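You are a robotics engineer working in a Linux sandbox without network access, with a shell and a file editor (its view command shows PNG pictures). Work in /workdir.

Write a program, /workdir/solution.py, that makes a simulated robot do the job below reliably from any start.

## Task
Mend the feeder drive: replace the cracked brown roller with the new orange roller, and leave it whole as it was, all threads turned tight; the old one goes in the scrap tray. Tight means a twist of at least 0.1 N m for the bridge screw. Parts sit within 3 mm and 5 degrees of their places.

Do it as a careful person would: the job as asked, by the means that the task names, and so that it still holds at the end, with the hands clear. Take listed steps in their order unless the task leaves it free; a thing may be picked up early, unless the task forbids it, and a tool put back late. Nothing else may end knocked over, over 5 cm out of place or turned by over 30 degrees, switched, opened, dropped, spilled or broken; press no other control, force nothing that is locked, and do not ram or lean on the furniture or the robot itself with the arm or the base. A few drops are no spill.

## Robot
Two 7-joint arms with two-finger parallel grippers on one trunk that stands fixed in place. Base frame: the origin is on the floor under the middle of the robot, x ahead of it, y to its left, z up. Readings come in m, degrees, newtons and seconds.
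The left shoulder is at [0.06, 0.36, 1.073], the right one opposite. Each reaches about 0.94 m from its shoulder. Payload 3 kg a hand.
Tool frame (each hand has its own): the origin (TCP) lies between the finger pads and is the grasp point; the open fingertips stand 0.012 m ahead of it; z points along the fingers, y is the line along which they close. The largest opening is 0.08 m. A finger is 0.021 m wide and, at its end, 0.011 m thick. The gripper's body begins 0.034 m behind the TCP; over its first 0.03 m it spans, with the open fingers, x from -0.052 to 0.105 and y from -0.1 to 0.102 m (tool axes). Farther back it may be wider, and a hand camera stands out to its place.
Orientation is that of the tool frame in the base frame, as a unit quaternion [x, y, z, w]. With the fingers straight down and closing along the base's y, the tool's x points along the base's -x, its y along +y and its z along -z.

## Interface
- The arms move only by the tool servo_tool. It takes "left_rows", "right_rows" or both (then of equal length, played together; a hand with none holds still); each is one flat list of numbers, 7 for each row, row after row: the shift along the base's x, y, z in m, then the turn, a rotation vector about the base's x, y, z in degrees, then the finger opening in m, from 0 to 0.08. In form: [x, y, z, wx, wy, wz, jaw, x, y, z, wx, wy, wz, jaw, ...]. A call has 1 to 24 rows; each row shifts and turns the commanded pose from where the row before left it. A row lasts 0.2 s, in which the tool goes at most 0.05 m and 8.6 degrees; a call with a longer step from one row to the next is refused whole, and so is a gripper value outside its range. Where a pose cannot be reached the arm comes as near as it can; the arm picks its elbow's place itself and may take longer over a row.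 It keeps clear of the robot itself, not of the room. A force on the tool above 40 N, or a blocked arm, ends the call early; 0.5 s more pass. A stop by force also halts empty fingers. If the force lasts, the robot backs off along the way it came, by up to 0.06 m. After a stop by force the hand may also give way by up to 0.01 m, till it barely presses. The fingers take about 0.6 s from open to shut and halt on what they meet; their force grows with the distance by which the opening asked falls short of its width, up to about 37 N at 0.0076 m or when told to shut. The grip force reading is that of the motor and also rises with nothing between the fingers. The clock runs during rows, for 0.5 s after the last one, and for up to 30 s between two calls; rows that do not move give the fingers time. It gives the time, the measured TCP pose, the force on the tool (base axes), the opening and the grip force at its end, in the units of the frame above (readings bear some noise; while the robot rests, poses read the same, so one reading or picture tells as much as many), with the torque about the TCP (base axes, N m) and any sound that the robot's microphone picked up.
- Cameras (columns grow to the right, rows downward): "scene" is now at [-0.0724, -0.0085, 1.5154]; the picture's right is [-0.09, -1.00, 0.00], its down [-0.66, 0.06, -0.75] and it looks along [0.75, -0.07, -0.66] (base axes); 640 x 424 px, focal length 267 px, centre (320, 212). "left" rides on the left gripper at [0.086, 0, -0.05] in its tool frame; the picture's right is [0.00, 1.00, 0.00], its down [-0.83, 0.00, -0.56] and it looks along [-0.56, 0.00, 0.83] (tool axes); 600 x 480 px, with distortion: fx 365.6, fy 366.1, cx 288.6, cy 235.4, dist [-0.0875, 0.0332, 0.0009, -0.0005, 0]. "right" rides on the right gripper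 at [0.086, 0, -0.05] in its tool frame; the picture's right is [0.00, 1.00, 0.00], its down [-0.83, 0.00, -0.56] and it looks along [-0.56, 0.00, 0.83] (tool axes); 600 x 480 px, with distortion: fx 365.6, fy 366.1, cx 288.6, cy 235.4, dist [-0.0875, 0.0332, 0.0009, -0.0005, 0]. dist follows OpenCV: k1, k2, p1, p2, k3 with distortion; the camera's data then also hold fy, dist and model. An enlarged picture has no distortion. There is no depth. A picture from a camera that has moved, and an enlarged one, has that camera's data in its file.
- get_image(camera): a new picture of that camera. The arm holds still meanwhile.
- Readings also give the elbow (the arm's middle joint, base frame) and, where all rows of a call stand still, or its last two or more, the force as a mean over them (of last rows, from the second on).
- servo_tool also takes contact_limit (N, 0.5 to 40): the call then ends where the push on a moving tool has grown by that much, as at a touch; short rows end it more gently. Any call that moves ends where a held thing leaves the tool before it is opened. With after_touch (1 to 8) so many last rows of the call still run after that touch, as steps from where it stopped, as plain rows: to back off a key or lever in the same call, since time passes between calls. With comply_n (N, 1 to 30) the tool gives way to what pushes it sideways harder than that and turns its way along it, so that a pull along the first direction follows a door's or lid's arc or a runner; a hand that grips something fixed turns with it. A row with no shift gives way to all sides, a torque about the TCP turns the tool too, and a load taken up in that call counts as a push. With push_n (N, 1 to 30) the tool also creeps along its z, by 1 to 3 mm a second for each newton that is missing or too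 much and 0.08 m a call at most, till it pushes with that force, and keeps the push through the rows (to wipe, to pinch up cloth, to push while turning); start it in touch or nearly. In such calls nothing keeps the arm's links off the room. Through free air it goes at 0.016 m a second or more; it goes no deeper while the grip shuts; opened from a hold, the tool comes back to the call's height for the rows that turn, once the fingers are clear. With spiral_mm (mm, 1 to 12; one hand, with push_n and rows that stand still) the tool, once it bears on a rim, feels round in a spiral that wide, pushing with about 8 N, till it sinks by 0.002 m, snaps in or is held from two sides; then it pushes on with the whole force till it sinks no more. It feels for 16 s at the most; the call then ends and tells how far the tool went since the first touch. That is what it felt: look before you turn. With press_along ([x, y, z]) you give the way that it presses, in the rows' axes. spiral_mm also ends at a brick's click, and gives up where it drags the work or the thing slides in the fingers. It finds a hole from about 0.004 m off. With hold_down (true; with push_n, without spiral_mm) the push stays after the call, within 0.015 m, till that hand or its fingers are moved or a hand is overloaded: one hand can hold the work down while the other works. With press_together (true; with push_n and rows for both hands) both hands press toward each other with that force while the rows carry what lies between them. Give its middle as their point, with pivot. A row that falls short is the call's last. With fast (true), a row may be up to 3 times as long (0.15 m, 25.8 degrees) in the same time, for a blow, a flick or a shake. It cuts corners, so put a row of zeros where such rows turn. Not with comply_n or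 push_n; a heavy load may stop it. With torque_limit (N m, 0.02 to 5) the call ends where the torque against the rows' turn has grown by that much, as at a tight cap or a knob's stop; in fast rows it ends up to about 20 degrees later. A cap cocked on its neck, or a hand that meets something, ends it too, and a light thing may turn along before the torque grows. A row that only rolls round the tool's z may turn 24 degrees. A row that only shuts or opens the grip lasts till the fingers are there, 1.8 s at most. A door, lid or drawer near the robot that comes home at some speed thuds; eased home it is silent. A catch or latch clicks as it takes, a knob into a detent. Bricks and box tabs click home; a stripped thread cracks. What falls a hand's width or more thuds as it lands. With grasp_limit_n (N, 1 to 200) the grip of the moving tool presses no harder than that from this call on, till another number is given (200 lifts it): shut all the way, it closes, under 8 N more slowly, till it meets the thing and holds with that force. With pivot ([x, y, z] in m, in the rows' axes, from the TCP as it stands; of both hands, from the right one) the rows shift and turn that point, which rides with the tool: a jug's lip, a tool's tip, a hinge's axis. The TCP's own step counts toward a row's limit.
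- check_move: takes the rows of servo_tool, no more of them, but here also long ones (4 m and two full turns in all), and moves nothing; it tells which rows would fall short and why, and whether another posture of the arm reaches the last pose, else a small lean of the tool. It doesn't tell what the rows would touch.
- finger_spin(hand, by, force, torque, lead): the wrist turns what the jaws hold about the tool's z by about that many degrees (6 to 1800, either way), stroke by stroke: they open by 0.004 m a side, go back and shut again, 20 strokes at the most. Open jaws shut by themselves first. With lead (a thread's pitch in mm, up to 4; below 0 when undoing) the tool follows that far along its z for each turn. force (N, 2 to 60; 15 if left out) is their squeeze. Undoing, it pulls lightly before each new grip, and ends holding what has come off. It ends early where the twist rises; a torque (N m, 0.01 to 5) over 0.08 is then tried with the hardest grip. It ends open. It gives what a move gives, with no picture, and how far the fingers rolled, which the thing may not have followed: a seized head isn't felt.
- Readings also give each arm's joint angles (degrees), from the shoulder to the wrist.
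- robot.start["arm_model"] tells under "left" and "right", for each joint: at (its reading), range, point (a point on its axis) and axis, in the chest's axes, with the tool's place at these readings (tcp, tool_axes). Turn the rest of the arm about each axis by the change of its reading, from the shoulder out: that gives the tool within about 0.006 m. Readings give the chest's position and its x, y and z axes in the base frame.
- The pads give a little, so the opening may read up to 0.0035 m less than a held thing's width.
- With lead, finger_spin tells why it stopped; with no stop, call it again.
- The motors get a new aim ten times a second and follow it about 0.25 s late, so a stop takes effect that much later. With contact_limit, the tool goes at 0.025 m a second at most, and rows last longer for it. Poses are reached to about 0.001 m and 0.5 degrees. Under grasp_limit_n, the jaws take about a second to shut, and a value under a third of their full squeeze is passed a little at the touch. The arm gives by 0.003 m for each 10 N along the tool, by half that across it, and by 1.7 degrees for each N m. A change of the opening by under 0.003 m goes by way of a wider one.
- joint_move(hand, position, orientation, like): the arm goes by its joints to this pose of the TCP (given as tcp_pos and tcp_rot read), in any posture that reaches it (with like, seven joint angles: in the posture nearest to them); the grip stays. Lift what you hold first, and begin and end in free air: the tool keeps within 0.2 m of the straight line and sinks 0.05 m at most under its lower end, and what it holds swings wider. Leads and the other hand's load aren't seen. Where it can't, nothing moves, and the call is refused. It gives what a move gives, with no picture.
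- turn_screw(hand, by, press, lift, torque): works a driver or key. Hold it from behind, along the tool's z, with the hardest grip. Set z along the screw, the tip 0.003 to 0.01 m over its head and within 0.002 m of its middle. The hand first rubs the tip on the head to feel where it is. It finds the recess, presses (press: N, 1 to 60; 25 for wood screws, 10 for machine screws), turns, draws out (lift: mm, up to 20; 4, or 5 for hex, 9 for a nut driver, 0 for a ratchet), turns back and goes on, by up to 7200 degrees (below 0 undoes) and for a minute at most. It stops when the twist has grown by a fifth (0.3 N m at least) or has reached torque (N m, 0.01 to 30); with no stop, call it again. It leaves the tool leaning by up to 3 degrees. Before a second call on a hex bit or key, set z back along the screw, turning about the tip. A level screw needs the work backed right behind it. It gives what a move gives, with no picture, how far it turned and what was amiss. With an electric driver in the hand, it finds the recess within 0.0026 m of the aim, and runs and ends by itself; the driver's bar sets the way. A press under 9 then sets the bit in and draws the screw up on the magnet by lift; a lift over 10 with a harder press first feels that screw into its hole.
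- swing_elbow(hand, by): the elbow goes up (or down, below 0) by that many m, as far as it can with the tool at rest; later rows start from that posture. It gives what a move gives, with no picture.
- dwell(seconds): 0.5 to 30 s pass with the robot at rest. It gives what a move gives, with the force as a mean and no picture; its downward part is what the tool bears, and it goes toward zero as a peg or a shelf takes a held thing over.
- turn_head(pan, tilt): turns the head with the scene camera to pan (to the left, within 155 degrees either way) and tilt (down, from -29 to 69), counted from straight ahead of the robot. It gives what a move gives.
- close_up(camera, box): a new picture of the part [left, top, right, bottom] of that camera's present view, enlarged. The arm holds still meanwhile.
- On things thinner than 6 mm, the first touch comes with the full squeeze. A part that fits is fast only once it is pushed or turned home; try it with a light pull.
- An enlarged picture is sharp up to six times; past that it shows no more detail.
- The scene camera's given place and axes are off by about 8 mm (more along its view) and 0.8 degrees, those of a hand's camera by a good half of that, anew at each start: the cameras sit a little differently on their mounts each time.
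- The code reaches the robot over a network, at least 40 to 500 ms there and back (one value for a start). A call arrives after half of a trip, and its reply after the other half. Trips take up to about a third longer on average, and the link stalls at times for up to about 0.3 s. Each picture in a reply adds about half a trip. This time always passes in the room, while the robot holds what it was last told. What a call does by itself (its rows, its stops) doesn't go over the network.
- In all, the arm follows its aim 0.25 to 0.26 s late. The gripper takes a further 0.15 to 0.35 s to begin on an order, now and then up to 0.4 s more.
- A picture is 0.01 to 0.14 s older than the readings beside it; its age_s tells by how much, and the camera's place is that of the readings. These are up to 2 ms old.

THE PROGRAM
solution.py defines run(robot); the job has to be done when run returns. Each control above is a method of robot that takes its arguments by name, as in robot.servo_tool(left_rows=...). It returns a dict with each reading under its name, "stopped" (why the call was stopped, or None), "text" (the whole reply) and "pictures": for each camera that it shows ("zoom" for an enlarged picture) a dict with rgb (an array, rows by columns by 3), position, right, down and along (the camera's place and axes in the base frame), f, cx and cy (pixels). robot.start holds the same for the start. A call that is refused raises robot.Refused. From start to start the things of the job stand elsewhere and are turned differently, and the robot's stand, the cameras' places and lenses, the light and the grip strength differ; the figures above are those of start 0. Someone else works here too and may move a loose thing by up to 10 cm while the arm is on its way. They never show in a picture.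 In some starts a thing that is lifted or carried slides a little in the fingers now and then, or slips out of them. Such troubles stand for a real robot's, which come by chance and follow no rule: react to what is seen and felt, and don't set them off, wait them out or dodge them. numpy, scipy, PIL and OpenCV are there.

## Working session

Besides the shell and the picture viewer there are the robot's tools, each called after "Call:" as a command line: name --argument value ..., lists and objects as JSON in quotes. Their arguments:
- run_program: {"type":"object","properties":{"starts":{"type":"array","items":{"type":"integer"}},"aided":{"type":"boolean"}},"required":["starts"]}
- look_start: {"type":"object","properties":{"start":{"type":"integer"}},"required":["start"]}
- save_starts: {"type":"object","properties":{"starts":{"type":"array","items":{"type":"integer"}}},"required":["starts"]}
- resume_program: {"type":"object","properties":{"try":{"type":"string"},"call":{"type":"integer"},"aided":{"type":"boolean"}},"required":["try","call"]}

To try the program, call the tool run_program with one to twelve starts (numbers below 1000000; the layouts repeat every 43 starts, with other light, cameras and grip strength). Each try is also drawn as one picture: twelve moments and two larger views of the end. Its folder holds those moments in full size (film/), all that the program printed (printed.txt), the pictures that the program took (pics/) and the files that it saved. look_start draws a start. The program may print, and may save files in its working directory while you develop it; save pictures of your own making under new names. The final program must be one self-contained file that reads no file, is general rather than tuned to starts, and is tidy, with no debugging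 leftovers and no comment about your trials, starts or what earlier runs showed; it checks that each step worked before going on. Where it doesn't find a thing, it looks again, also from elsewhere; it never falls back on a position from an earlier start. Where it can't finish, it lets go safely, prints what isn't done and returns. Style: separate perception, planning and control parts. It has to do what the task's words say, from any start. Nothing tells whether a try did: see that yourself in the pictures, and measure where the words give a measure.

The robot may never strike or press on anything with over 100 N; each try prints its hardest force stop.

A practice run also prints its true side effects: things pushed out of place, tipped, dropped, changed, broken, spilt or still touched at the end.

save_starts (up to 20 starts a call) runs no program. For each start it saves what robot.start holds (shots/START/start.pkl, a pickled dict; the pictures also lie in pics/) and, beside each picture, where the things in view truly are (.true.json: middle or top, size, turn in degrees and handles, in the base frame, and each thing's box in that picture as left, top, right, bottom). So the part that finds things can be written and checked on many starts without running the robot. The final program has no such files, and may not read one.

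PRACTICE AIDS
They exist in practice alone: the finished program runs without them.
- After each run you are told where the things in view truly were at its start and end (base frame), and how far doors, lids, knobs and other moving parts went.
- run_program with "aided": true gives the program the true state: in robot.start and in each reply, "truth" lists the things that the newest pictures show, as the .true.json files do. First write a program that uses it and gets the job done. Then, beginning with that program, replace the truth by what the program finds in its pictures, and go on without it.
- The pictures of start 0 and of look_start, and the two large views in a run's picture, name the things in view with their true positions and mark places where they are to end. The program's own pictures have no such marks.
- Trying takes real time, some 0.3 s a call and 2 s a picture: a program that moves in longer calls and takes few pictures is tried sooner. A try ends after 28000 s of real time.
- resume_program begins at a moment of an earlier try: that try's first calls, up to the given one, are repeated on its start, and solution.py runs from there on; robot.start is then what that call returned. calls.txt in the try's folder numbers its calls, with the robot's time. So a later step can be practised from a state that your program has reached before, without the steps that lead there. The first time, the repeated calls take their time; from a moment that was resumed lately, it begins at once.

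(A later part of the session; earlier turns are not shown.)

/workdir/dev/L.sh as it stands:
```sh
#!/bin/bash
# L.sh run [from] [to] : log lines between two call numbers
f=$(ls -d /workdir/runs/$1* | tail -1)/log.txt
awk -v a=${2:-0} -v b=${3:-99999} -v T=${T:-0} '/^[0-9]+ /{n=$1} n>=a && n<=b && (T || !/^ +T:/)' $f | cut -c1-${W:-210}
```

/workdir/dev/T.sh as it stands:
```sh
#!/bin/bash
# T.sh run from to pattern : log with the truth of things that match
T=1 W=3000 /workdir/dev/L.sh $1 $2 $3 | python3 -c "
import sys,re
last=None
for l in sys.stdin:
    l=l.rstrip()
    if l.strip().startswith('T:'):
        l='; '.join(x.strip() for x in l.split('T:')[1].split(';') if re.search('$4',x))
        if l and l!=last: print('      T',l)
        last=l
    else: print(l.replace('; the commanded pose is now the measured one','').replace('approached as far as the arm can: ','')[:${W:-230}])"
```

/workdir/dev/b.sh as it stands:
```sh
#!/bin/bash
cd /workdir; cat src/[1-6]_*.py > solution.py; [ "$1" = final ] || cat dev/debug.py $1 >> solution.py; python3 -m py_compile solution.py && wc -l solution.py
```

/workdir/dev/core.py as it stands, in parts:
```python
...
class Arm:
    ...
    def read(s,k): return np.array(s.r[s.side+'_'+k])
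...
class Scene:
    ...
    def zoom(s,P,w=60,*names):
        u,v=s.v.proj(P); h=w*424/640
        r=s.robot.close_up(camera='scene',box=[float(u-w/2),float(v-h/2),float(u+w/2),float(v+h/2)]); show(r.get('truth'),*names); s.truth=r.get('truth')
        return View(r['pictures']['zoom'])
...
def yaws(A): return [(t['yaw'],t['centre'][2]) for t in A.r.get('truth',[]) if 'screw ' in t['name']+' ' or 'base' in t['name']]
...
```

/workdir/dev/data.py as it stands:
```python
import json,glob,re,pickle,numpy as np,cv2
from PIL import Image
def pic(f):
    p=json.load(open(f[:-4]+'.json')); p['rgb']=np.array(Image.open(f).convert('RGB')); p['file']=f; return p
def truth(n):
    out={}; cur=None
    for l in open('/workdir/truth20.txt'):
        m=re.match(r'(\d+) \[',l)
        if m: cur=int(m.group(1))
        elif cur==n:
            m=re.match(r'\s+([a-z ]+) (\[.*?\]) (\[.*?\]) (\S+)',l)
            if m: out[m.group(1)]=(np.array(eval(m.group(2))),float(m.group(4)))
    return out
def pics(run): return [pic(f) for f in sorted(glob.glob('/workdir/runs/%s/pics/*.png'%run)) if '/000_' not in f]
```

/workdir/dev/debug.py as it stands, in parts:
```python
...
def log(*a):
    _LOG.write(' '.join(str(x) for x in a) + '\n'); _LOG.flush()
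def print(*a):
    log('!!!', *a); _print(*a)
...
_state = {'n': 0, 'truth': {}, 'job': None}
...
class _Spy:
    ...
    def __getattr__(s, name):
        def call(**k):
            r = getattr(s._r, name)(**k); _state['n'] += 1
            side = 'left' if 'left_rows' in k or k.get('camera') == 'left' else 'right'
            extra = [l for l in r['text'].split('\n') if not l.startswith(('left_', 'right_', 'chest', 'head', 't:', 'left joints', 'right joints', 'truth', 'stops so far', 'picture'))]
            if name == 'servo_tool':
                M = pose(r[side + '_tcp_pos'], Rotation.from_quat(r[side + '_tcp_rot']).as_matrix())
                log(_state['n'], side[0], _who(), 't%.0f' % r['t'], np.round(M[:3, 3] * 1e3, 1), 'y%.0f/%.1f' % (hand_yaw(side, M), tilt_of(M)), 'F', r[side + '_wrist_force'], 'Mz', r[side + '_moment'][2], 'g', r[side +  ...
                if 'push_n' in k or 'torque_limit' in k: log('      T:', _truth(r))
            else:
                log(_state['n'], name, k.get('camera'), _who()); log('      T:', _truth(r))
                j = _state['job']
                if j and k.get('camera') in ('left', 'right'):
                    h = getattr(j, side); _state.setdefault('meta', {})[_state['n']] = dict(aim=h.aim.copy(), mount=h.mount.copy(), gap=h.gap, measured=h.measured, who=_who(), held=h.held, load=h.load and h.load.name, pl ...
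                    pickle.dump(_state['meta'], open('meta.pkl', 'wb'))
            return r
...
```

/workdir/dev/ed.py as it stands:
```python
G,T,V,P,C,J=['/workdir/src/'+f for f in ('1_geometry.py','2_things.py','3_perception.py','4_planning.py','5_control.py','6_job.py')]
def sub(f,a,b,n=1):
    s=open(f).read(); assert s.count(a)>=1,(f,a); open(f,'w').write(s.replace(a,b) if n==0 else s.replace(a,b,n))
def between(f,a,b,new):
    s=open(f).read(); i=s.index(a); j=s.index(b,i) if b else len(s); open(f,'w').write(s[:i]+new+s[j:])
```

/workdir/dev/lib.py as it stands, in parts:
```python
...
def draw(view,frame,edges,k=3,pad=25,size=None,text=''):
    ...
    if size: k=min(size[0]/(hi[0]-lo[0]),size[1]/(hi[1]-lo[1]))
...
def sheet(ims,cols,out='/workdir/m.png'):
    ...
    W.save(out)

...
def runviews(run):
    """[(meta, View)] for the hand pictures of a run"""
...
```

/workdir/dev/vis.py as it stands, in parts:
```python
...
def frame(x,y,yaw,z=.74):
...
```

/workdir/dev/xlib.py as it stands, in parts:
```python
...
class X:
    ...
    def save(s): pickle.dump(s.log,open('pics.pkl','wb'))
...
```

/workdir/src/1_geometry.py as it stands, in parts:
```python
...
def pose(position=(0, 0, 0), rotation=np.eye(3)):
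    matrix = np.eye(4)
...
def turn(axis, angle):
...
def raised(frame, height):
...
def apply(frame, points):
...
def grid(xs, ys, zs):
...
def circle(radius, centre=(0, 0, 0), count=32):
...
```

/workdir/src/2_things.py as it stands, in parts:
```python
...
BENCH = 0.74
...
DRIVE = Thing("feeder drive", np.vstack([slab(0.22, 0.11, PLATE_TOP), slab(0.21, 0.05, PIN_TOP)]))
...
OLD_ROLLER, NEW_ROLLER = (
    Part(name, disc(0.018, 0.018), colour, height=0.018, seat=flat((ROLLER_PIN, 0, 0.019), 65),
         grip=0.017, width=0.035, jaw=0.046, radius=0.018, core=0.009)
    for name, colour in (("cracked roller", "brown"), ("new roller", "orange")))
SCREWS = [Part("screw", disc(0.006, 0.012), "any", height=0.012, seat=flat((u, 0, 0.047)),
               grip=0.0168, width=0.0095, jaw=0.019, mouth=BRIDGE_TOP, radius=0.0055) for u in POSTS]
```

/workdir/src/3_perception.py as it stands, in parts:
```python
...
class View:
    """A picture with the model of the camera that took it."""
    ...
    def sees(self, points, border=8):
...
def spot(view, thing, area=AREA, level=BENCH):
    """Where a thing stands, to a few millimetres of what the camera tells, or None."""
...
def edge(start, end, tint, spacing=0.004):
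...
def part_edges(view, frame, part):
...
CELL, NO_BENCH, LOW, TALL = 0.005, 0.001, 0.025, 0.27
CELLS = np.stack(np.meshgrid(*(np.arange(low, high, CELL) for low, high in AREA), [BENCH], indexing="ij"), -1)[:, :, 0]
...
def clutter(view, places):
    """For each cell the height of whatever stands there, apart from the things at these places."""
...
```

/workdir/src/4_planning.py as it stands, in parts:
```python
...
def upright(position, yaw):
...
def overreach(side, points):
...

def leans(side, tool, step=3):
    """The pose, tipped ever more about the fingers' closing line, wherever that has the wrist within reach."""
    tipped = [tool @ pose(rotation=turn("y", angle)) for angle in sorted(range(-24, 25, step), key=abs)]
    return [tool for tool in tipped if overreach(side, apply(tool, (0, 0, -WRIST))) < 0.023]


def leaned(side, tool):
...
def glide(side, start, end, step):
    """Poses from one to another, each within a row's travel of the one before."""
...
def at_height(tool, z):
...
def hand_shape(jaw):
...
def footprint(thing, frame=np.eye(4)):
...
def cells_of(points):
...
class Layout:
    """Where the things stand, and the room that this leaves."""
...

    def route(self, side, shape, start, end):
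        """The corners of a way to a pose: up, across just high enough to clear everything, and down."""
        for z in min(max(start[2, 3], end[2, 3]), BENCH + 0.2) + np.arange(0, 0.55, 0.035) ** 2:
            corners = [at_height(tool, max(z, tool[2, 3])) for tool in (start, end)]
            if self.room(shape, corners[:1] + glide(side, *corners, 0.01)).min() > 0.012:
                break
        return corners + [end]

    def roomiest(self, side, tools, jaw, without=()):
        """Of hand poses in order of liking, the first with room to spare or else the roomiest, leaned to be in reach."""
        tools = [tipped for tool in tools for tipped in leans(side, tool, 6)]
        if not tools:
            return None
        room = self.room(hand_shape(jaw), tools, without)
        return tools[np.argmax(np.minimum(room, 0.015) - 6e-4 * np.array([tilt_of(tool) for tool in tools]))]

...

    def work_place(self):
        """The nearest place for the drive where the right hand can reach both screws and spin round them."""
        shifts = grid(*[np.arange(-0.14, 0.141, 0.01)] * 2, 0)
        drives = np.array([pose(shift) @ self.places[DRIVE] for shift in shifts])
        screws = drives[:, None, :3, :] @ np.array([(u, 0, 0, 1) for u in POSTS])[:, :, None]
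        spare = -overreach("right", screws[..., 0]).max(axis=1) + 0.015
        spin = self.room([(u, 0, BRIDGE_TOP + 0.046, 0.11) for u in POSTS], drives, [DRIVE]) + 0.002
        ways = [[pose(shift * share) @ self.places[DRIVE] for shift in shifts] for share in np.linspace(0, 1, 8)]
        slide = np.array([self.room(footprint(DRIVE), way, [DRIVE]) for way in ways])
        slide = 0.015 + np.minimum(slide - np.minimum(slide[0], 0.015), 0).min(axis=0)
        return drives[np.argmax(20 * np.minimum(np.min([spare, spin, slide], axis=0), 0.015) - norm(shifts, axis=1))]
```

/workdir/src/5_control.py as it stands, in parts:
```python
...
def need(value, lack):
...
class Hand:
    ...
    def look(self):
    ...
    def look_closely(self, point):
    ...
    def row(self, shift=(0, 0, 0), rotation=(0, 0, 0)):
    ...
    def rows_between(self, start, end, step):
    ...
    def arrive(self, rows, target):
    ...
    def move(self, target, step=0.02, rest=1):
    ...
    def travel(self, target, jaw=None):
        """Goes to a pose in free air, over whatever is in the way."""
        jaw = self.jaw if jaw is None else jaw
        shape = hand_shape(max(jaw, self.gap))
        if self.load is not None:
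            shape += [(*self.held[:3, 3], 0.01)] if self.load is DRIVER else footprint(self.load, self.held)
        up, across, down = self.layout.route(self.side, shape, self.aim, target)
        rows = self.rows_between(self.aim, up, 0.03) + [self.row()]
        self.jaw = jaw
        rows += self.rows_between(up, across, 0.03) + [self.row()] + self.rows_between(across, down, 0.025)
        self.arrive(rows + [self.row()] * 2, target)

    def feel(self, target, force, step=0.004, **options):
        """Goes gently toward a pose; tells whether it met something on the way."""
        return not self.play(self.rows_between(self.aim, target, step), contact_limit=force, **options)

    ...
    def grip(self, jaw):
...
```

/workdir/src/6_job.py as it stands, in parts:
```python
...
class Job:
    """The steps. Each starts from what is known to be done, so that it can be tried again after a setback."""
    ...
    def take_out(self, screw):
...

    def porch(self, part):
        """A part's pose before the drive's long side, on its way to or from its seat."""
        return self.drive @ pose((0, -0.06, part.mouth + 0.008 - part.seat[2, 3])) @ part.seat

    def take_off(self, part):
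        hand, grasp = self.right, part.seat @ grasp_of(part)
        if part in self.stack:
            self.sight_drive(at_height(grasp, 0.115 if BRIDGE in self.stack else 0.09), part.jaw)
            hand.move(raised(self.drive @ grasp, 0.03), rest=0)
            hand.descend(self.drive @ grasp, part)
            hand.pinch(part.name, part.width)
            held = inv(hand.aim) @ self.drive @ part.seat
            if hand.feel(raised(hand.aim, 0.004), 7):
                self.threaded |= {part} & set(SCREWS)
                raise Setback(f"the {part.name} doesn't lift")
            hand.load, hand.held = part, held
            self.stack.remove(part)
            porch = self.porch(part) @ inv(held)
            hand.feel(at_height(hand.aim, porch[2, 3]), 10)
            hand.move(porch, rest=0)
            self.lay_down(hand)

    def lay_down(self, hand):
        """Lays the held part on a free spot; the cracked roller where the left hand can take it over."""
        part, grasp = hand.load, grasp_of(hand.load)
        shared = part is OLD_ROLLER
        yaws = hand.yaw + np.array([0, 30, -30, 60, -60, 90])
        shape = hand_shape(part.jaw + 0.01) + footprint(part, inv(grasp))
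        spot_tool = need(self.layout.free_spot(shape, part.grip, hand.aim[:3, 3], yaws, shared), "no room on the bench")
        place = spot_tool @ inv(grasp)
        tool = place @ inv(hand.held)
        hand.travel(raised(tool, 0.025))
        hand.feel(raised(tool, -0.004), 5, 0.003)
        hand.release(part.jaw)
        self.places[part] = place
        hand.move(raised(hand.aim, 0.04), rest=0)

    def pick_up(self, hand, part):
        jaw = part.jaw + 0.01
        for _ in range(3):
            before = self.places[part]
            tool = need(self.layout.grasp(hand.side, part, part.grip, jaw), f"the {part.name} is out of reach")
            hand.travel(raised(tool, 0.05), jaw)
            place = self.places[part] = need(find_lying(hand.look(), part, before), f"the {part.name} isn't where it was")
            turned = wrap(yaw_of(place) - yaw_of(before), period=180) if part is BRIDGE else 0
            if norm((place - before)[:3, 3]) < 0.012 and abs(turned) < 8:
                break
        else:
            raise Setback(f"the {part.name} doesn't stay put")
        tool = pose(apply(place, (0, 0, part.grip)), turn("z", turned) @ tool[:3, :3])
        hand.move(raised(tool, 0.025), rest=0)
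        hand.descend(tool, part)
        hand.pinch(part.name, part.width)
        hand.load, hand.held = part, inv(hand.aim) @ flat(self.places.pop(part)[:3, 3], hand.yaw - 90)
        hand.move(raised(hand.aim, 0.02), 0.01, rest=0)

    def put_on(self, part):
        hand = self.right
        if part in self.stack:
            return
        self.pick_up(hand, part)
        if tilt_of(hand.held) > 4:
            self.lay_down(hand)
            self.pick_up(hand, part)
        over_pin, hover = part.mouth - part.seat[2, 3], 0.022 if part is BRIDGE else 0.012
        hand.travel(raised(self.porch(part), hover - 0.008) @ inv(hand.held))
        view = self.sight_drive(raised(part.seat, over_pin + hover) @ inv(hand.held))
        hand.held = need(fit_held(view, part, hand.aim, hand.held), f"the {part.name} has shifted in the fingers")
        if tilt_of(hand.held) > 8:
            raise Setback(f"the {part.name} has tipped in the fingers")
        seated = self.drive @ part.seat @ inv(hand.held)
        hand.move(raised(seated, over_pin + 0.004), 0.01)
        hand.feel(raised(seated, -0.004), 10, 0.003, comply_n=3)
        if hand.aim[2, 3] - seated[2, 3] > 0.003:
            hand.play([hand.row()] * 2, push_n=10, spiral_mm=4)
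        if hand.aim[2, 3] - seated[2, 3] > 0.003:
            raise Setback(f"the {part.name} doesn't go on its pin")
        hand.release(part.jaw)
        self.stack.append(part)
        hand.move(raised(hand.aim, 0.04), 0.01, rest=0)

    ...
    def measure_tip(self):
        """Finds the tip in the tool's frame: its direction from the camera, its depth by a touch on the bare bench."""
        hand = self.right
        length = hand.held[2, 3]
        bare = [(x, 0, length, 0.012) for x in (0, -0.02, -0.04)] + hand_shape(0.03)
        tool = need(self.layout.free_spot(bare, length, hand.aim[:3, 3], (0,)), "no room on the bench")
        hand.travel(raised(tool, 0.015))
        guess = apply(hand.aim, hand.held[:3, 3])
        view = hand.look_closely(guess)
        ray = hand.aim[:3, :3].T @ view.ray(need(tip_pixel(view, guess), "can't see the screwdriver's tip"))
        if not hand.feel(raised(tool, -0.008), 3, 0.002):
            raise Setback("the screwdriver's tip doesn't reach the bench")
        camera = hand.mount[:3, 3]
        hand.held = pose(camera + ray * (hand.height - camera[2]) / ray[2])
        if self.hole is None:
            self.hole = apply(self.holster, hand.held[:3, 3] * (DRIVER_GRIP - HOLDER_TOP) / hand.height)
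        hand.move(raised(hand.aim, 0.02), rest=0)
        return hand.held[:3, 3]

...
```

Call:
run_program --starts '[0,1,8,10,13,16]' --aided true

```text
start 0: the program crashed; ended at 548 s after 280 calls; force stops 1, the hardest at 40 N; side effects: none; picture: runs/041_start0/film.png
truly, at the start (base frame, m): feeder drive base middle [0.826, -0.167, 0.767], turned -36.0 degrees; tape sprocket middle [0.808, -0.154, 0.772], turned -36.0 degrees; new orange roller middle [0.697, -0.413, 0.749], turned -144.0 degrees; brass spacer middle [0.844, -0.18, 0.781], turned -36.0 degrees; steel bridge middle [0.826, -0.167, 0.797], turned -36.0 degrees; bridge screw middle [0.769, -0.126, 0.789], turned -36.0 degrees; bridge screw middle [0.883, -0.208, 0.789], turned -36.0 degrees; cracked brown roller middle [0.844, -0.18, 0.768], turned -36.0 degrees; scrap top [0.78, 0.055, 0.744], turned 74.0 degrees; cross screwdriver middle [0.832, -0.356, 0.846], turned -107.0 degrees; scrap tray middle [0.78, 0.055, 0.755], turned 74.0 degrees
truly, at the end (base frame, m): feeder drive base middle [0.749, -0.165, 0.767], turned -36.0 degrees; tape sprocket middle [0.731, -0.152, 0.772], turned -36.0 degrees; new orange roller middle [0.767, -0.179, 0.768], turned -40.0 degrees; brass spacer middle [0.767, -0.178, 0.781], turned -26.0 degrees; steel bridge middle [0.749, -0.165, 0.797], turned -37.0 degrees; bridge screw middle [0.643, -0.216, 0.746], turned -154.0 degrees; cracked brown roller middle [0.787, 0.057, 0.753], turned -6.0 degrees; scrap top [0.781, 0.054, 0.744], turned 74.0 degrees; cross screwdriver middle [0.83, -0.359, 0.846], turned -63.0 degrees; scrap tray middle [0.781, 0.054, 0.755], turned 74.0 degrees
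Traceback (most recent call last):
  File "solution.py", line 1371, in run
    _state['robot'] = robot = _Spy(robot); _state['job'] = job = Job(robot); job.run()
                                                                             ~~~~~~~^^
  File "solution.py", line 907, in run
    if undone or not self.attempt(name, step):
                     ~~~~~~~~~~~~^^^^^^^^^^^^
  File "solution.py", line 1368, in attempt
    log('=====', _state['n'], name); return _attempt(self, name, step)
                                            ~~~~~~~~^^^^^^^^^^^^^^^^^^
  File "solution.py", line 917, in attempt
    step()
    ~~~~^^
  File "solution.py", line 899, in <lambda>
    ("put in the second screw", lambda: self.put_in(SCREWS[1])),
                                        ~~~~~~~~~~~^^^^^^^^^^^
  File "solution.py", line 1121, in put_in
    self.put_on(screw)
    ~~~~~~~~~~~^^^^^^^
  File "solution.py", line 1186, in put_on
    self.pick_up(hand, part)
    ~~~~~~~~~~~~^^^^^^^^^^^^
  File "solution.py", line 1169, in pick_up
    place = self.places[part] = need(find_lying(hand.look(), part, before), f"the {part.name} isn't where it was")
                                     ~~~~~~~~~~^^^^^^^^^^^^^^^^^^^^^^^^^^^
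  File "solution.py", line 495, in find_lying
    found = spot(view, part, around(guess, 0.12), level)
  File "solution.py", line 284, in spot
    found, score = search(view, clues_for(thing), area, yaws, level, 0.002 if thing in (BRIDGE, SPACER) else 0.003)
                   ~~~~~~^^^^^^^^^^^^^^^^^^^^^^^^^^^^^^^^^^^^^^^^^^^^^^^^^^^^^^^^^^^^^^^^^^^^^^^^^^^^^^^^^^^^^^^^^^
  File "solution.py", line 1359, in search
    T, q = _search(view, clues, *a, **k); log('      search', clues[0][0], np.round(T[:3, 3] * 1e3), 'y%.0f q%.2f' % (yaw_of(T), q)); return T, q
           ~~~~~~~^^^^^^^^^^^^^^^^^^^^^^
  File "solution.py", line 268, in search
    met = [np.clip((mean_at(feature, high, yaw) - mean_at(feature, low, yaw)) / full, 0, 1.5)
                    ~~~~~~~^^^^^^^^^^^^^^^^^^^^
  File "solution.py", line 260, in mean_at
    image = cv2.dilate(view.features[feature], cell) if feature == "edge" else view.features[feature]
                                                                               ~~~~~~~~~~~~~^^^^^^^^^
KeyError: 'any'

start 1: the program ran to its end; ended at 277 s after 142 calls; force stops 0; side effects: fd bridge is still touched; picture: runs/041_start1/film.png
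truly, at the start (base frame, m): feeder drive base middle [0.73, -0.023, 0.767], turned -139.0 degrees; tape sprocket middle [0.747, -0.008, 0.772], turned -139.0 degrees; new orange roller middle [0.701, -0.25, 0.749], turned -16.0 degrees; brass spacer middle [0.713, -0.038, 0.781], turned -139.0 degrees; steel bridge middle [0.73, -0.023, 0.797], turned -139.0 degrees; bridge screw middle [0.782, 0.023, 0.789], turned -139.0 degrees; bridge screw middle [0.677, -0.069, 0.789], turned -139.0 degrees; cracked brown roller middle [0.713, -0.038, 0.768], turned -139.0 degrees; scrap top [0.85, 0.3, 0.744], turned -90.0 degrees; cross screwdriver middle [0.832, -0.255, 0.846], turned -107.0 degrees; scrap tray middle [0.85, 0.3, 0.755], turned -90.0 degrees
truly, at the end (base frame, m): feeder drive base middle [0.707, -0.108, 0.767], turned -139.0 degrees; tape sprocket middle [0.724, -0.093, 0.772], turned -139.0 degrees; new orange roller middle [0.701, -0.25, 0.749], turned -16.0 degrees; brass spacer middle [0.69, -0.122, 0.781], turned -139.0 degrees; steel bridge middle [0.45, -0.45, 1.068], turned -90.0 degrees; bridge screw middle [0.691, 0.054, 0.746], turned -169.0 degrees; bridge screw middle [0.675, 0.01, 0.746], turned -120.0 degrees; cracked brown roller middle [0.69, -0.122, 0.768], turned -139.0 degrees; scrap top [0.85, 0.3, 0.744], turned -90.0 degrees
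Trying to take off the bridge: no room on the bench
Trying to take off the bridge: no room on the bench
Trying to take off the bridge: no room on the bench
Trying to take off the bridge: no room on the bench
Trying to take off the bridge: no room on the bench
While leaving: no room on the bench
Not done: take off the bridge; take off the spacer; take off the cracked roller; put the cracked roller in the scrap tray; put on the new roller; put on the spacer; put on the bridge; put in the first screw; put in the second screw; tighten the screws; put the screwdriver back; put the drive back in its place

start 8: the program ran to its end; ended at 413 s after 197 calls; force stops 0; side effects: none; picture: runs/041_start8/film.png
truly, at the start (base frame, m): feeder drive base middle [0.768, 0.011, 0.767], turned -93.0 degrees; tape sprocket middle [0.769, 0.034, 0.772], turned -93.0 degrees; new orange roller middle [0.687, -0.245, 0.749], turned -51.0 degrees; brass spacer middle [0.767, -0.011, 0.781], turned -93.0 degrees; steel bridge middle [0.768, 0.011, 0.797], turned -93.0 degrees; bridge screw middle [0.772, 0.081, 0.789], turned -93.0 degrees; bridge screw middle [0.764, -0.059, 0.789], turned -93.0 degrees; cracked brown roller middle [0.767, -0.011, 0.768], turned -93.0 degrees; scrap top [0.85, 0.3, 0.744], turned -90.0 degrees; cross screwdriver middle [0.832, -0.255, 0.846], turned -107.0 degrees; scrap tray middle [0.85, 0.3, 0.755], turned -90.0 degrees
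truly, at the end (base frame, m): feeder drive base middle [0.697, -0.027, 0.767], turned -95.0 degrees; tape sprocket middle [0.698, -0.005, 0.772], turned -95.0 degrees; new orange roller middle [0.687, -0.245, 0.749], turned -51.0 degrees; brass spacer middle [0.675, -0.318, 0.744], turned -91.0 degrees; steel bridge middle [0.615, -0.02, 0.75], turned -94.0 degrees; bridge screw middle [0.72, -0.29, 0.746], turned -78.0 degrees; cracked brown roller middle [0.645, -0.071, 0.766], turned -170.0 degrees; scrap top [0.85, 0.3, 0.744], turned -90.0 degrees
Trying to put the cracked roller in the scrap tray: the cracked roller slipped out of the fingers
Trying to put the cracked roller in the scrap tray: the cracked roller isn't where it was
Trying to put the cracked roller in the scrap tray: the cracked roller isn't where it was
Trying to put the cracked roller in the scrap tray: the cracked roller isn't where it was
Trying to put the cracked roller in the scrap tray: the cracked roller isn't where it was
Not done: put the cracked roller in the scrap tray; put on the new roller; put on the spacer; put on the bridge; put in the first screw; put in the second screw; tighten the screws; put the screwdriver back; put the drive back in its place

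start 10: the program ran to its end; ended at 313 s after 165 calls; force stops 0; side effects: fd worn is still touched; picture: runs/041_start10/film.png
truly, at the start (base frame, m): feeder drive base middle [0.743, -0.002, 0.767], turned -93.0 degrees; tape sprocket middle [0.744, 0.021, 0.772], turned -93.0 degrees; new orange roller middle [0.667, -0.179, 0.749], turned 127.0 degrees; brass spacer middle [0.742, -0.024, 0.781], turned -93.0 degrees; steel bridge middle [0.743, -0.002, 0.797], turned -93.0 degrees; bridge screw middle [0.747, 0.068, 0.789], turned -93.0 degrees; bridge screw middle [0.74, -0.072, 0.789], turned -93.0 degrees; cracked brown roller middle [0.742, -0.024, 0.768], turned -93.0 degrees; scrap top [0.85, 0.3, 0.744], turned -90.0 degrees; cross screwdriver middle [0.832, -0.255, 0.846], turned -107.0 degrees; scrap tray middle [0.85, 0.3, 0.755], turned -90.0 degrees
truly, at the end (base frame, m): feeder drive base middle [0.696, -0.022, 0.767], turned -94.0 degrees; tape sprocket middle [0.697, 0.001, 0.772], turned -94.0 degrees; new orange roller middle [0.667, -0.179, 0.749], turned 127.0 degrees; brass spacer middle [0.66, -0.335, 0.744], turned -94.0 degrees; steel bridge middle [0.721, -0.261, 0.75], turned -94.0 degrees; bridge screw middle [0.63, 0.129, 0.746], turned -108.0 degrees; bridge screw middle [0.674, -0.259, 0.746], turned -74.0 degrees; cracked brown roller middle [0.45, -0.451, 1.072], turned -155.0 degrees; scrap top [0.85, 0.3, 0.744], turned -90.0 degrees
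Trying to take off the cracked roller: no room on the bench
Trying to take off the cracked roller: no room on the bench
Trying to take off the cracked roller: no room on the bench
Trying to take off the cracked roller: no room on the bench
Trying to take off the cracked roller: no room on the bench
While leaving: no room on the bench
Not done: take off the cracked roller; put the cracked roller in the scrap tray; put on the new roller; put on the spacer; put on the bridge; put in the first screw; put in the second screw; tighten the screws; put the screwdriver back; put the drive back in its place

start 13: the program crashed; ended at 451 s after 212 calls; force stops 0; side effects: none; picture: runs/041_start13/film.png
truly, at the start (base frame, m): feeder drive base middle [0.7, -0.016, 0.767], turned -73.0 degrees; tape sprocket middle [0.693, 0.005, 0.772], turned -73.0 degrees; new orange roller middle [0.673, -0.286, 0.749], turned -115.0 degrees; brass spacer middle [0.706, -0.038, 0.781], turned -73.0 degrees; steel bridge middle [0.7, -0.016, 0.797], turned -73.0 degrees; bridge screw middle [0.68, 0.051, 0.789], turned -73.0 degrees; bridge screw middle [0.72, -0.084, 0.789], turned -73.0 degrees; cracked brown roller middle [0.706, -0.038, 0.768], turned -73.0 degrees; scrap top [0.8, 0.25, 0.744], turned -90.0 degrees; cross screwdriver middle [0.782, -0.306, 0.846], turned -107.0 degrees; scrap tray middle [0.8, 0.25, 0.755], turned -90.0 degrees
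truly, at the end (base frame, m): feeder drive base middle [0.7, -0.016, 0.767], turned -73.0 degrees; tape sprocket middle [0.693, 0.006, 0.772], turned -73.0 degrees; new orange roller middle [0.706, -0.037, 0.768], turned -49.0 degrees; steel bridge middle [0.701, -0.016, 0.797], turned -73.0 degrees; bridge screw middle [0.6, -0.035, 0.746], turned -50.0 degrees; bridge screw middle [0.669, -0.202, 0.746], turned -161.0 degrees; cracked brown roller middle [0.804, 0.249, 0.753], turned -163.0 degrees; scrap top [0.8, 0.25, 0.744], turned -90.0 degrees; cross screwdriver middle [0.782, -0.306, 0.846], turned -107.0 degrees; leaflet middle [1.015, -0.117, 0.873], turned -90.0 degrees; scrap tray middle [0.8, 0.25, 0.755], turned -90.0 degrees
Traceback (most recent call last):
  File "solution.py", line 1371, in run
    _state['robot'] = robot = _Spy(robot); _state['job'] = job = Job(robot); job.run()
                                                                             ~~~~~~~^^
  File "solution.py", line 907, in run
    if undone or not self.attempt(name, step):
                     ~~~~~~~~~~~~^^^^^^^^^^^^
  File "solution.py", line 1368, in attempt
    log('=====', _state['n'], name); return _attempt(self, name, step)
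                                            ~~~~~~~~^^^^^^^^^^^^^^^^^^
  File "solution.py", line 917, in attempt
    step()
    ~~~~^^
  File "solution.py", line 898, in <lambda>
    ("put in the first screw", lambda: self.put_in(SCREWS[0])),
                                       ~~~~~~~~~~~^^^^^^^^^^^
  File "solution.py", line 1121, in put_in
    self.put_on(screw)
    ~~~~~~~~~~~^^^^^^^
  File "solution.py", line 1186, in put_on
    self.pick_up(hand, part)
    ~~~~~~~~~~~~^^^^^^^^^^^^
  File "solution.py", line 1169, in pick_up
    place = self.places[part] = need(find_lying(hand.look(), part, before), f"the {part.name} isn't where it was")
                                     ~~~~~~~~~~^^^^^^^^^^^^^^^^^^^^^^^^^^^
  File "solution.py", line 495, in find_lying
    found = spot(view, part, around(guess, 0.12), level)
  File "solution.py", line 284, in spot
    found, score = search(view, clues_for(thing), area, yaws, level, 0.002 if thing in (BRIDGE, SPACER) else 0.003)
                   ~~~~~~^^^^^^^^^^^^^^^^^^^^^^^^^^^^^^^^^^^^^^^^^^^^^^^^^^^^^^^^^^^^^^^^^^^^^^^^^^^^^^^^^^^^^^^^^^
  File "solution.py", line 1359, in search
    T, q = _search(view, clues, *a, **k); log('      search', clues[0][0], np.round(T[:3, 3] * 1e3), 'y%.0f q%.2f' % (yaw_of(T), q)); return T, q
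           ~~~~~~~^^^^^^^^^^^^^^^^^^^^^^
  File "solution.py", line 268, in search
    met = [np.clip((mean_at(feature, high, yaw) - mean_at(feature, low, yaw)) / full, 0, 1.5)
                    ~~~~~~~^^^^^^^^^^^^^^^^^^^^
  File "solution.py", line 260, in mean_at
    image = cv2.dilate(view.features[feature], cell) if feature == "edge" else view.features[feature]
                                                                               ~~~~~~~~~~~~~^^^^^^^^^
KeyError: 'any'

start 16: the program ran to its end; ended at 270 s after 143 calls; force stops 0; side effects: fd bridge is still touched; picture: runs/041_start16/film.png
truly, at the start (base frame, m): feeder drive base middle [0.715, 0.024, 0.767], turned -115.0 degrees; tape sprocket middle [0.725, 0.044, 0.772], turned -115.0 degrees; new orange roller middle [0.795, -0.226, 0.749], turned 124.0 degrees; brass spacer middle [0.706, 0.003, 0.781], turned -115.0 degrees; steel bridge middle [0.715, 0.024, 0.797], turned -115.0 degrees; bridge screw middle [0.745, 0.087, 0.789], turned -115.0 degrees; bridge screw middle [0.685, -0.039, 0.789], turned -115.0 degrees; cracked brown roller middle [0.706, 0.003, 0.768], turned -115.0 degrees; scrap top [0.85, 0.25, 0.744], turned -90.0 degrees; cross screwdriver middle [0.832, -0.306, 0.846], turned -107.0 degrees; scrap tray middle [0.85, 0.25, 0.755], turned -90.0 degrees
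truly, at the end (base frame, m): feeder drive base middle [0.705, -0.074, 0.767], turned -115.0 degrees; tape sprocket middle [0.714, -0.054, 0.772], turned -115.0 degrees; new orange roller middle [0.795, -0.226, 0.749], turned 124.0 degrees; brass spacer middle [0.695, -0.095, 0.781], turned -115.0 degrees; steel bridge middle [0.45, -0.45, 1.069], turned -90.0 degrees; bridge screw middle [0.675, 0.085, 0.746], turned -96.0 degrees; bridge screw middle [0.706, -0.29, 0.746], turned -79.0 degrees; cracked brown roller middle [0.695, -0.095, 0.768], turned -115.0 degrees; scrap top [0.85, 0.25, 0.744], turned -90.0 degrees
Trying to take off the bridge: no room on the bench
Trying to take off the bridge: no room on the bench
Trying to take off the bridge: no room on the bench
Trying to take off the bridge: no room on the bench
Trying to take off the bridge: no room on the bench
While leaving: no room on the bench
Not done: take off the bridge; take off the spacer; take off the cracked roller; put the cracked roller in the scrap tray; put on the new roller; put on the spacer; put on the bridge; put in the first screw; put in the second screw; tighten the screws; put the screwdriver back; put the drive back in its place
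```

```bash
cd /workdir; cat >> dev/debug.py <<'EOF'
_free = Layout.free_spot
def free_spot(self, *a, **k):
    np.save('clutter.npy', self.clutter); return _free(self, *a, **k)
Layout.free_spot = free_spot
EOF
python3 - <<'EOF'
s=open('/workdir/dev/debug.py').read()
s=s.replace("places={t.name: f for t, f in j.places.items()}","places={t.name + ('2' if t is SCREWS[1] else ''): f for t, f in j.places.items()}")
open('/workdir/dev/debug.py','w').write(s)
EOF
cat >> dev/lib.py <<'EOF'
THINGS={t.name:t for t in list(globals().values()) if isinstance(t,Thing)}; THINGS['screw']=SCREWS[0]; THINGS['screw2']=SCREWS[1]
def layout_of(run,which=-1):
    meta=pickle.load(open(f'/workdir/runs/{run}/meta.pkl','rb')); ms=[meta[k] for k in sorted(meta)]
    zs=[f for f in sorted(glob.glob(f'/workdir/runs/{run}/pics/*zoom.png'))]
    L=Layout(); L.places.update({THINGS[k]:v for k,v in ms[which]['places'].items()})
    import os
    if os.path.exists(f'/workdir/runs/{run}/clutter.npy'): L.clutter=np.load(f'/workdir/runs/{run}/clutter.npy')
    else:
        v=View(data.pic(zs[1])); P={THINGS[k]:v_ for k,v_ in ms[3]['places'].items()}; P[DRIVE]=ms[2]['places']['feeder drive']
        v.frame[:3,3]-=(spot(v,DRIVE)-P[DRIVE])[:3,3]*(1,1,0); L.clutter=clutter(v,P)
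    return L
def topmap(L,text='',k=2):
    H=L.clutter; im=np.full(H.shape+(3,),200,np.uint8); im[H==NO_BENCH]=60; im[H==LOW]=(120,120,220); im[H==TALL]=(40,40,160)
    im[(overreach('right',CELLS)>0)&(H==0)]=150; im[(abs(overreach('left',CELLS)-.05)<.003)]=(0,160,0)
    for t,f in L.places.items(): im[cells_of(apply(f,t.top))]=(220,60,30)
    im=Image.fromarray(im[::-1,::-1]).resize((H.shape[1]*k,H.shape[0]*k),0); ImageDraw.Draw(im).text((3,3),text,fill=(255,255,0)); return im
EOF
cat > dev/t22.py <<'EOF'
exec(open('/workdir/dev/lib.py').read())
sheet([topmap(layout_of(r),r) for r in ['041_start%d'%s for s in (0,1,8,10,13,16)]],2)
EOF
python3 dev/t22.py
```

```text
(no output)
```

View /workdir/m.png

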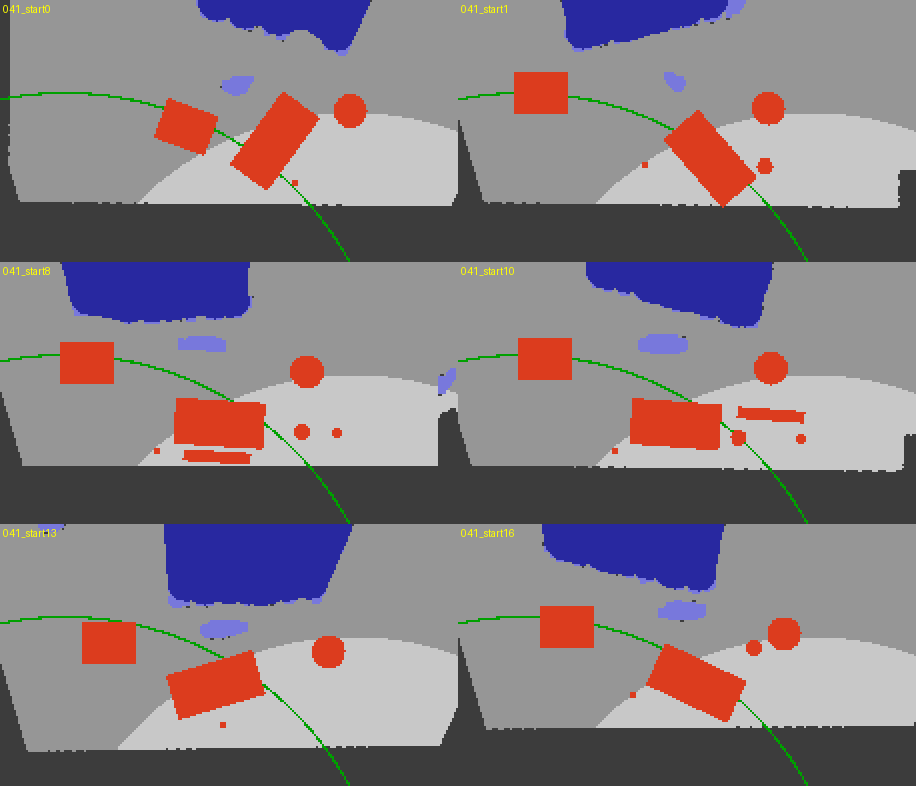

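```bash
cd /workdir; cat > dev/t21.py <<'EOF'
exec(open('/workdir/dev/lib.py').read())
ims=[]
for s in (0,13,8,10):
    for m,v in runviews('041_start%d'%s):
        for t in m['truth'] or []:
            if 'bridge screw' in t['name'] and t['centre'][2]<.75 and norm(np.array(t['centre'])[:2]-m['aim'][:2,3])<0.1 and len(ims)<11 and v.sees(np.array([t['centre']]),30)[0]:
                F=pose(t['centre']); e=np.hstack([circle(.014,count=4),np.zeros((4,6))])
                ims.append(draw(v,F,e,pad=0,size=(200,200),text='%d %s'%(s,m['who'][-12:])))
        if m['load']=='screw':
            F=m['aim']@m['held']; ims.append(draw(v,F,part_edges(v,F,SCREWS[0]),pad=40,size=(200,200),text='held'))
sheet(ims,6); print(len(ims))
EOF
python3 dev/t21.py; W=180 dev/T.sh 041_start0 228 256 screwb | grep -v fit_drive
```

```text
11
228 r put_on.pick_up.feel t441 [ 679.5 -258.4  754.1] y30/0.3 F [-0.7, 0.4, 0.3] Mz -0.03 g 0.0293
229 r put_on.pick_up.grip t443 [ 679.5 -258.4  754.1] y30/0.3 F [-0.2, 0.4, -0.5] Mz 0.01 g 0.0097
230 r put_on.pick_up.move t444 [ 679.  -258.2  773.7] y30/0.3 F [-0.2, 0.2, 0.2] Mz -0.01 g 0.0097
231 r put_in.put_on.travel t449 [ 772.4 -255.5  817.4] y53/0.3 F [-0.4, 1.4, 0.1] Mz 0.0 g 0.0097
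232 r put_on.sight_drive.travel t453 [ 806.5 -207.7  816.8] y54/0.2 F [-0.1, 0.5, -0.3] Mz 0.02 g 0.0097
233 get_image right put_in.put_on.sight_drive
      T screwb [804, -212, 810] 12.0/0
      fit fit_held [ 805.5 -208.1  819.9] y-126.2/3.1 q0.78 d [ 1.1  0.  -1.6]
      fit fit_held [ 806.  -207.4  818.5] y-126.2/0.9 q0.77 d [ 0.2  0.  -0.2]
234 r put_in.put_on.move t455 [ 806.9 -205.1  808.3] y54/4.0 F [-0.1, 0.3, -0.8] Mz -0.03 g 0.0097
235 r put_in.put_on.feel t456 [ 807.5 -204.5  805.7] y54/4.0 F [-0.5, -0.2, 0.7] Mz 0.0 g 0.0097 stopped in row 5 (right hand): touch
236 r put_in.put_on.grip t458 [ 807.5 -204.6  805.7] y54/4.0 F [-1.4, 0.3, 0.7] Mz 0.0 g 0.0187
237 r put_in.put_on.move t460 [ 807.5 -204.8  844.7] y54/4.0 F [0.4, 0.3, 0.7] Mz 0.03 g 0.0187
238 r straddle.sight_drive.travel t462 [ 748.9 -165.9  852.6] y54/0.1 F [-0.2, -0.6, -0.2] Mz 0.02 g 0.0187
239 get_image right run_in.straddle.sight_drive
      T screwb [806, -207, 793] 11.0/0
240 r run_in.straddle.move t464 [ 805.2 -207.1  824.6] y54/0.2 F [0.1, -0.1, -0.5] Mz 0.0 g 0.0187
241 r run_in.straddle.roll t466 [ 805.9 -207.6  826.2] y186/0.1 F [0.3, -0.6, 0.5] Mz -0.02 g 0.0187
242 r run_in.straddle.move t467 [ 807.9 -204.6  816.1] y186/0.1 F [0.1, -0.3, 0.0] Mz 0.02 g 0.0187
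243 r run_in.straddle.feel t470 [ 805.  -206.1  802.9] y186/0.2 F [-0.3, -0.5, 0.6] Mz 0.04 g 0.0187 stopped in row 10 (right hand): touch
244 r run_in.straddle.move t470 [ 805.1 -206.   802.9] y186/0.1 F [-0.6, 0.1, 0.2] Mz 0.01 g 0.0187
245 r run_in.swing_back.grip t472 [ 805.1 -206.   802.9] y186/0.1 F [-0.3, -0.2, -0.1] Mz 0.01 g 0.0187
246 r put_in.run_in.swing_back t473 [ 805.1 -206.1  803.3] y186/0.1 F [0.1, 0.5, -0.2] Mz 0.01 g 0.0187
247 r put_in.run_in.grip t474 [ 805.2 -206.4  803.4] y186/0.1 F [-0.4, -1.6, 0.7] Mz -0.02 g 0.0095
248 r put_in.run_in t478 [ 805.4 -206.5  802.9] y-58/0.1 F [-1.6, -2.1, 0.0] Mz -0.03 g 0.0094
      T screwb [806, -207, 793] 132.0/0
249 r run_in.swing_back.grip t479 [ 805.4 -205.8  803.3] y-58/0.1 F [0.3, 0.9, 0.7] Mz 0.01 g 0.0187
250 r put_in.run_in.swing_back t483 [ 806.6 -207.6  805.6] y186/0.2 F [-0.2, 0.3, -0.5] Mz -0.02 g 0.0187
251 r put_in.run_in.grip t484 [ 806.7 -207.8  805.7] y186/0.2 F [-0.4, -0.5, -0.3] Mz 0.03 g 0.0094
252 r put_in.run_in t487 [ 806.4 -206.2  804.9] y-58/0.4 F [-2.1, -0.1, 2.9] Mz 0.0 g 0.0094
      T screwb [806, -207, 792] -110.0/0
253 r run_in.swing_back.grip t489 [ 805.8 -207.3  804.2] y-58/0.3 F [0.0, 1.0, 2.4] Mz -0.01 g 0.0186
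254 r put_in.run_in.swing_back t492 [ 806.2 -207.1  804.6] y186/0.1 F [-0.2, 0.9, -0.6] Mz -0.02 g 0.0186
255 r put_in.run_in.grip t494 [ 806.3 -207.3  804.8] y186/0.2 F [0.2, -1.8, 0.0] Mz 0.0 g 0.0097
256 r put_in.run_in t497 [ 805.6 -207.3  803.9] y-58/0.0 F [-3.2, -2.7, 1.7] Mz 0.01 g 0.0096
      T screwb [806, -207, 791] 8.0/0
```

View /workdir/m.png

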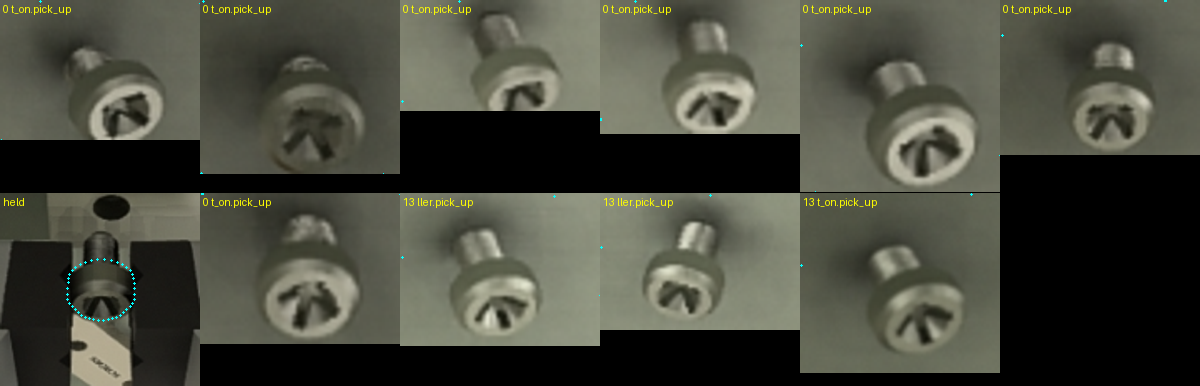

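```bash
cd /workdir; python3 - <<'EOF'
exec(open('/workdir/dev/ed.py').read())
between(P,'    def route(','    def roomiest','''    def route(self, side, shape, start, end, floor):
        """The corners of a way to a pose. It keeps above a floor, and rises over whatever is in the way."""
        way, levels = [start] + glide(side, start, end, 0.01), floor + np.arange(0, 0.55, 0.035) ** 2
        blocked = self.room(shape, [at_height(tool, z) for z in levels for tool in way]) < 0.014
        heights = levels[blocked.reshape(len(levels), -1)[1:].sum(axis=0).clip(max=len(levels) - 2) + 1]
        heights[~blocked[:len(way)]] = floor
        heights = np.minimum(np.maximum.accumulate(heights), np.maximum.accumulate(heights[::-1])[::-1])
        corners = [at_height(start, heights[0])]
        for i in np.flatnonzero(np.diff(heights)):
            tool = way[i] if heights[i + 1] > heights[i] else way[i + 1]
            corners += [at_height(tool, heights[i]), at_height(tool, heights[i + 1])]
        return corners + [at_height(end, heights[-1]), end]

''')
sub(P,'''        heights = levels[blocked.reshape(len(levels), -1)[1:].sum(axis=0).clip(max=len(levels) - 2) + 1]
        heights[~blocked[:len(way)]] = floor
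''','''        heights = levels[blocked.reshape(len(levels), -1)[:-1].sum(axis=0)]
''')
between(P,'    def free_spot(','    def work_place','''    def free_spot(self, shape, near, yaws, zone=lambda points: True):
        """An upright pose of the right hand with room for a shape, close to a pose and well in from the bench's edge."""
        points = CELLS[::3, ::3].reshape(-1, 3)
        points = points[(overreach("right", points) < 0) & zone(points)]
        tools = np.array([upright((*point[:2], near[2, 3]), yaw) for yaw in yaws for point in points])
        room = self.room(shape, tools)
        inland = distance_transform_edt(self.clutter != NO_BENCH, sampling=CELL)[cells_of(tools[:, :3, 3])]
        detour = norm(tools[:, :2, 3] - near[:2, 3], axis=1) + 5e-4 * np.abs(np.repeat(yaws, len(points)) - yaws[0])
        best = np.argmax((room > 0.004) + 6 * np.minimum(room, 0.03) + 3 * np.minimum(inland, 0.1) - detour)
        return tools[best] if room[best] > 0.004 else None

''')
sub(P,'''def leans(''','''def shared(points):
    """Whether the left hand reaches points too, if it leans."""
    return overreach("left", points) < 0.06


def leans(''')
between(C,'        up, across, down = self.layout.route','    def feel(','''        heights = self.aim[2, 3], target[2, 3]
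        floor = min(heights) if self.load else min(max(heights), BENCH + 0.2)
        corners, rows = [self.aim] + self.layout.route(self.side, shape, self.aim, target, floor), []
        for start, end in zip(corners, corners[1:]):
            rows += self.rows_between(start, end, 0.02 if self.load else 0.03)
            self.jaw = jaw
        self.arrive(rows + [self.row()] * 2, target)

''')
between(J,'    def porch(','    def take_off','')
sub(J,'''            porch = self.porch(part) @ inv(held)
            hand.feel(at_height(hand.aim, porch[2, 3]), 10)
            hand.move(porch, rest=0)
''','''            hand.feel(raised(hand.aim, part.mouth - part.seat[2, 3] + 0.004), 10)
''')
sub(J,'''        hand.travel(raised(self.porch(part), hover - 0.008) @ inv(hand.held))
''','')
between(J,'        shared = part is OLD_ROLLER','        place = spot_tool','''        yaws = hand.yaw + np.array([0, 30, -30, 60, -60, 90, -90])
        shape = hand_shape(part.jaw + 0.01) + footprint(part, inv(grasp))
        zone = shared if part is OLD_ROLLER else lambda points: ~shared(points - (0, 0, 0) + (0, 0.03, 0))
        spot_tool = need(self.layout.free_spot(shape, at_height(hand.aim, BENCH + part.grip), yaws, zone), "no room on the bench")
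''')
sub(J,"points - (0, 0, 0) + (0, 0.03, 0)","points + (0, 0.03, 0)")
sub(J,"hand.travel(raised(tool, 0.025))\n        hand.feel(raised(tool, -0.004)","hand.travel(raised(tool, 0.012))\n        hand.feel(raised(tool, -0.004)")
sub(J,"hand.move(raised(hand.aim, 0.02), 0.01, rest=0)\n\n    def put_on","hand.move(raised(hand.aim, 0.012), 0.01, rest=0)\n\n    def put_on")
sub(J,"free_spot(bare, length, hand.aim[:3, 3], (0,))","free_spot(bare, at_height(hand.aim, BENCH + length), (0,))")
EOF
cat > dev/e3.py <<'EOF'

# pictures of loose screws; how far the hand can lean
import zlib
def _tr(job, near):
    job.right.look()
    T = [t for t in _state['meta'][_state['n']]['truth'] if t['name'] == 'bridge screw' and t['centre'][2] < 0.78]
    return min(T, key=lambda t: norm(np.array(t['centre'][:2]) - near[:2])) if T else None
def steps(self):
    rng = np.random.default_rng(zlib.crc32(self.robot.start['pictures']['scene']['rgb'].tobytes()))
    hand, S = self.right, SCREWS[0]
    def shots():
        home = self.places[S][:3, 3].copy(); p = home
        for k in range(7):
            hand.travel(upright((*p[:2], 0.9), 0), 0.03)
            t = _tr(self, p)
            if t is None: break
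            p = np.array(t['centre']); log('SCREW', k, np.round((p - home) * 1e3), t['tilt'])
            for yaw in (-20, 70):
                tool = leaned('right', upright((*p[:2], 0.807), yaw))
                hand.travel(tool); hand.look(); hand.look_closely(p)
            hand.move(upright((*p[:2], 0.775), rng.uniform(-30, 150))); hand.feel(at_height(hand.aim, 0.7535), 4); hand.grip(0)
            hand.move(raised(hand.aim, 0.03)); hand.move(upright((*home[:2], 0.755 + rng.uniform(0.012, 0.06)), hand.yaw)); hand.grip(0.03)
        if rng.uniform() < 2:
            for lean in (45, 52, 58, 64, -24, -32, -40):
                tool = upright((0.66, -0.45, 0.79), 0) @ pose(rotation=turn('y', -lean))
                hand.move(raised(tool, 0.03)); hand.feel(raised(tool, -0.045), 4)
                low = np.min(apply(hand.aim, grid((-0.0105, 0.0105), 0, 0.012))[:, 2])
                log('LEAN', lean, 'corner over bench %.1f' % ((low - BENCH) * 1e3), 'x side z', hand.aim[2, 0]); hand.move(raised(hand.aim, 0.05))
    return [("look", self.look_over_bench), ("pull", self.pull_drive_near), ("undo", lambda: self.take_out(S)), ("shots", shots)]
Job.steps = steps
EOF
dev/b.sh dev/e3.py
```

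```text
1408 solution.py
```

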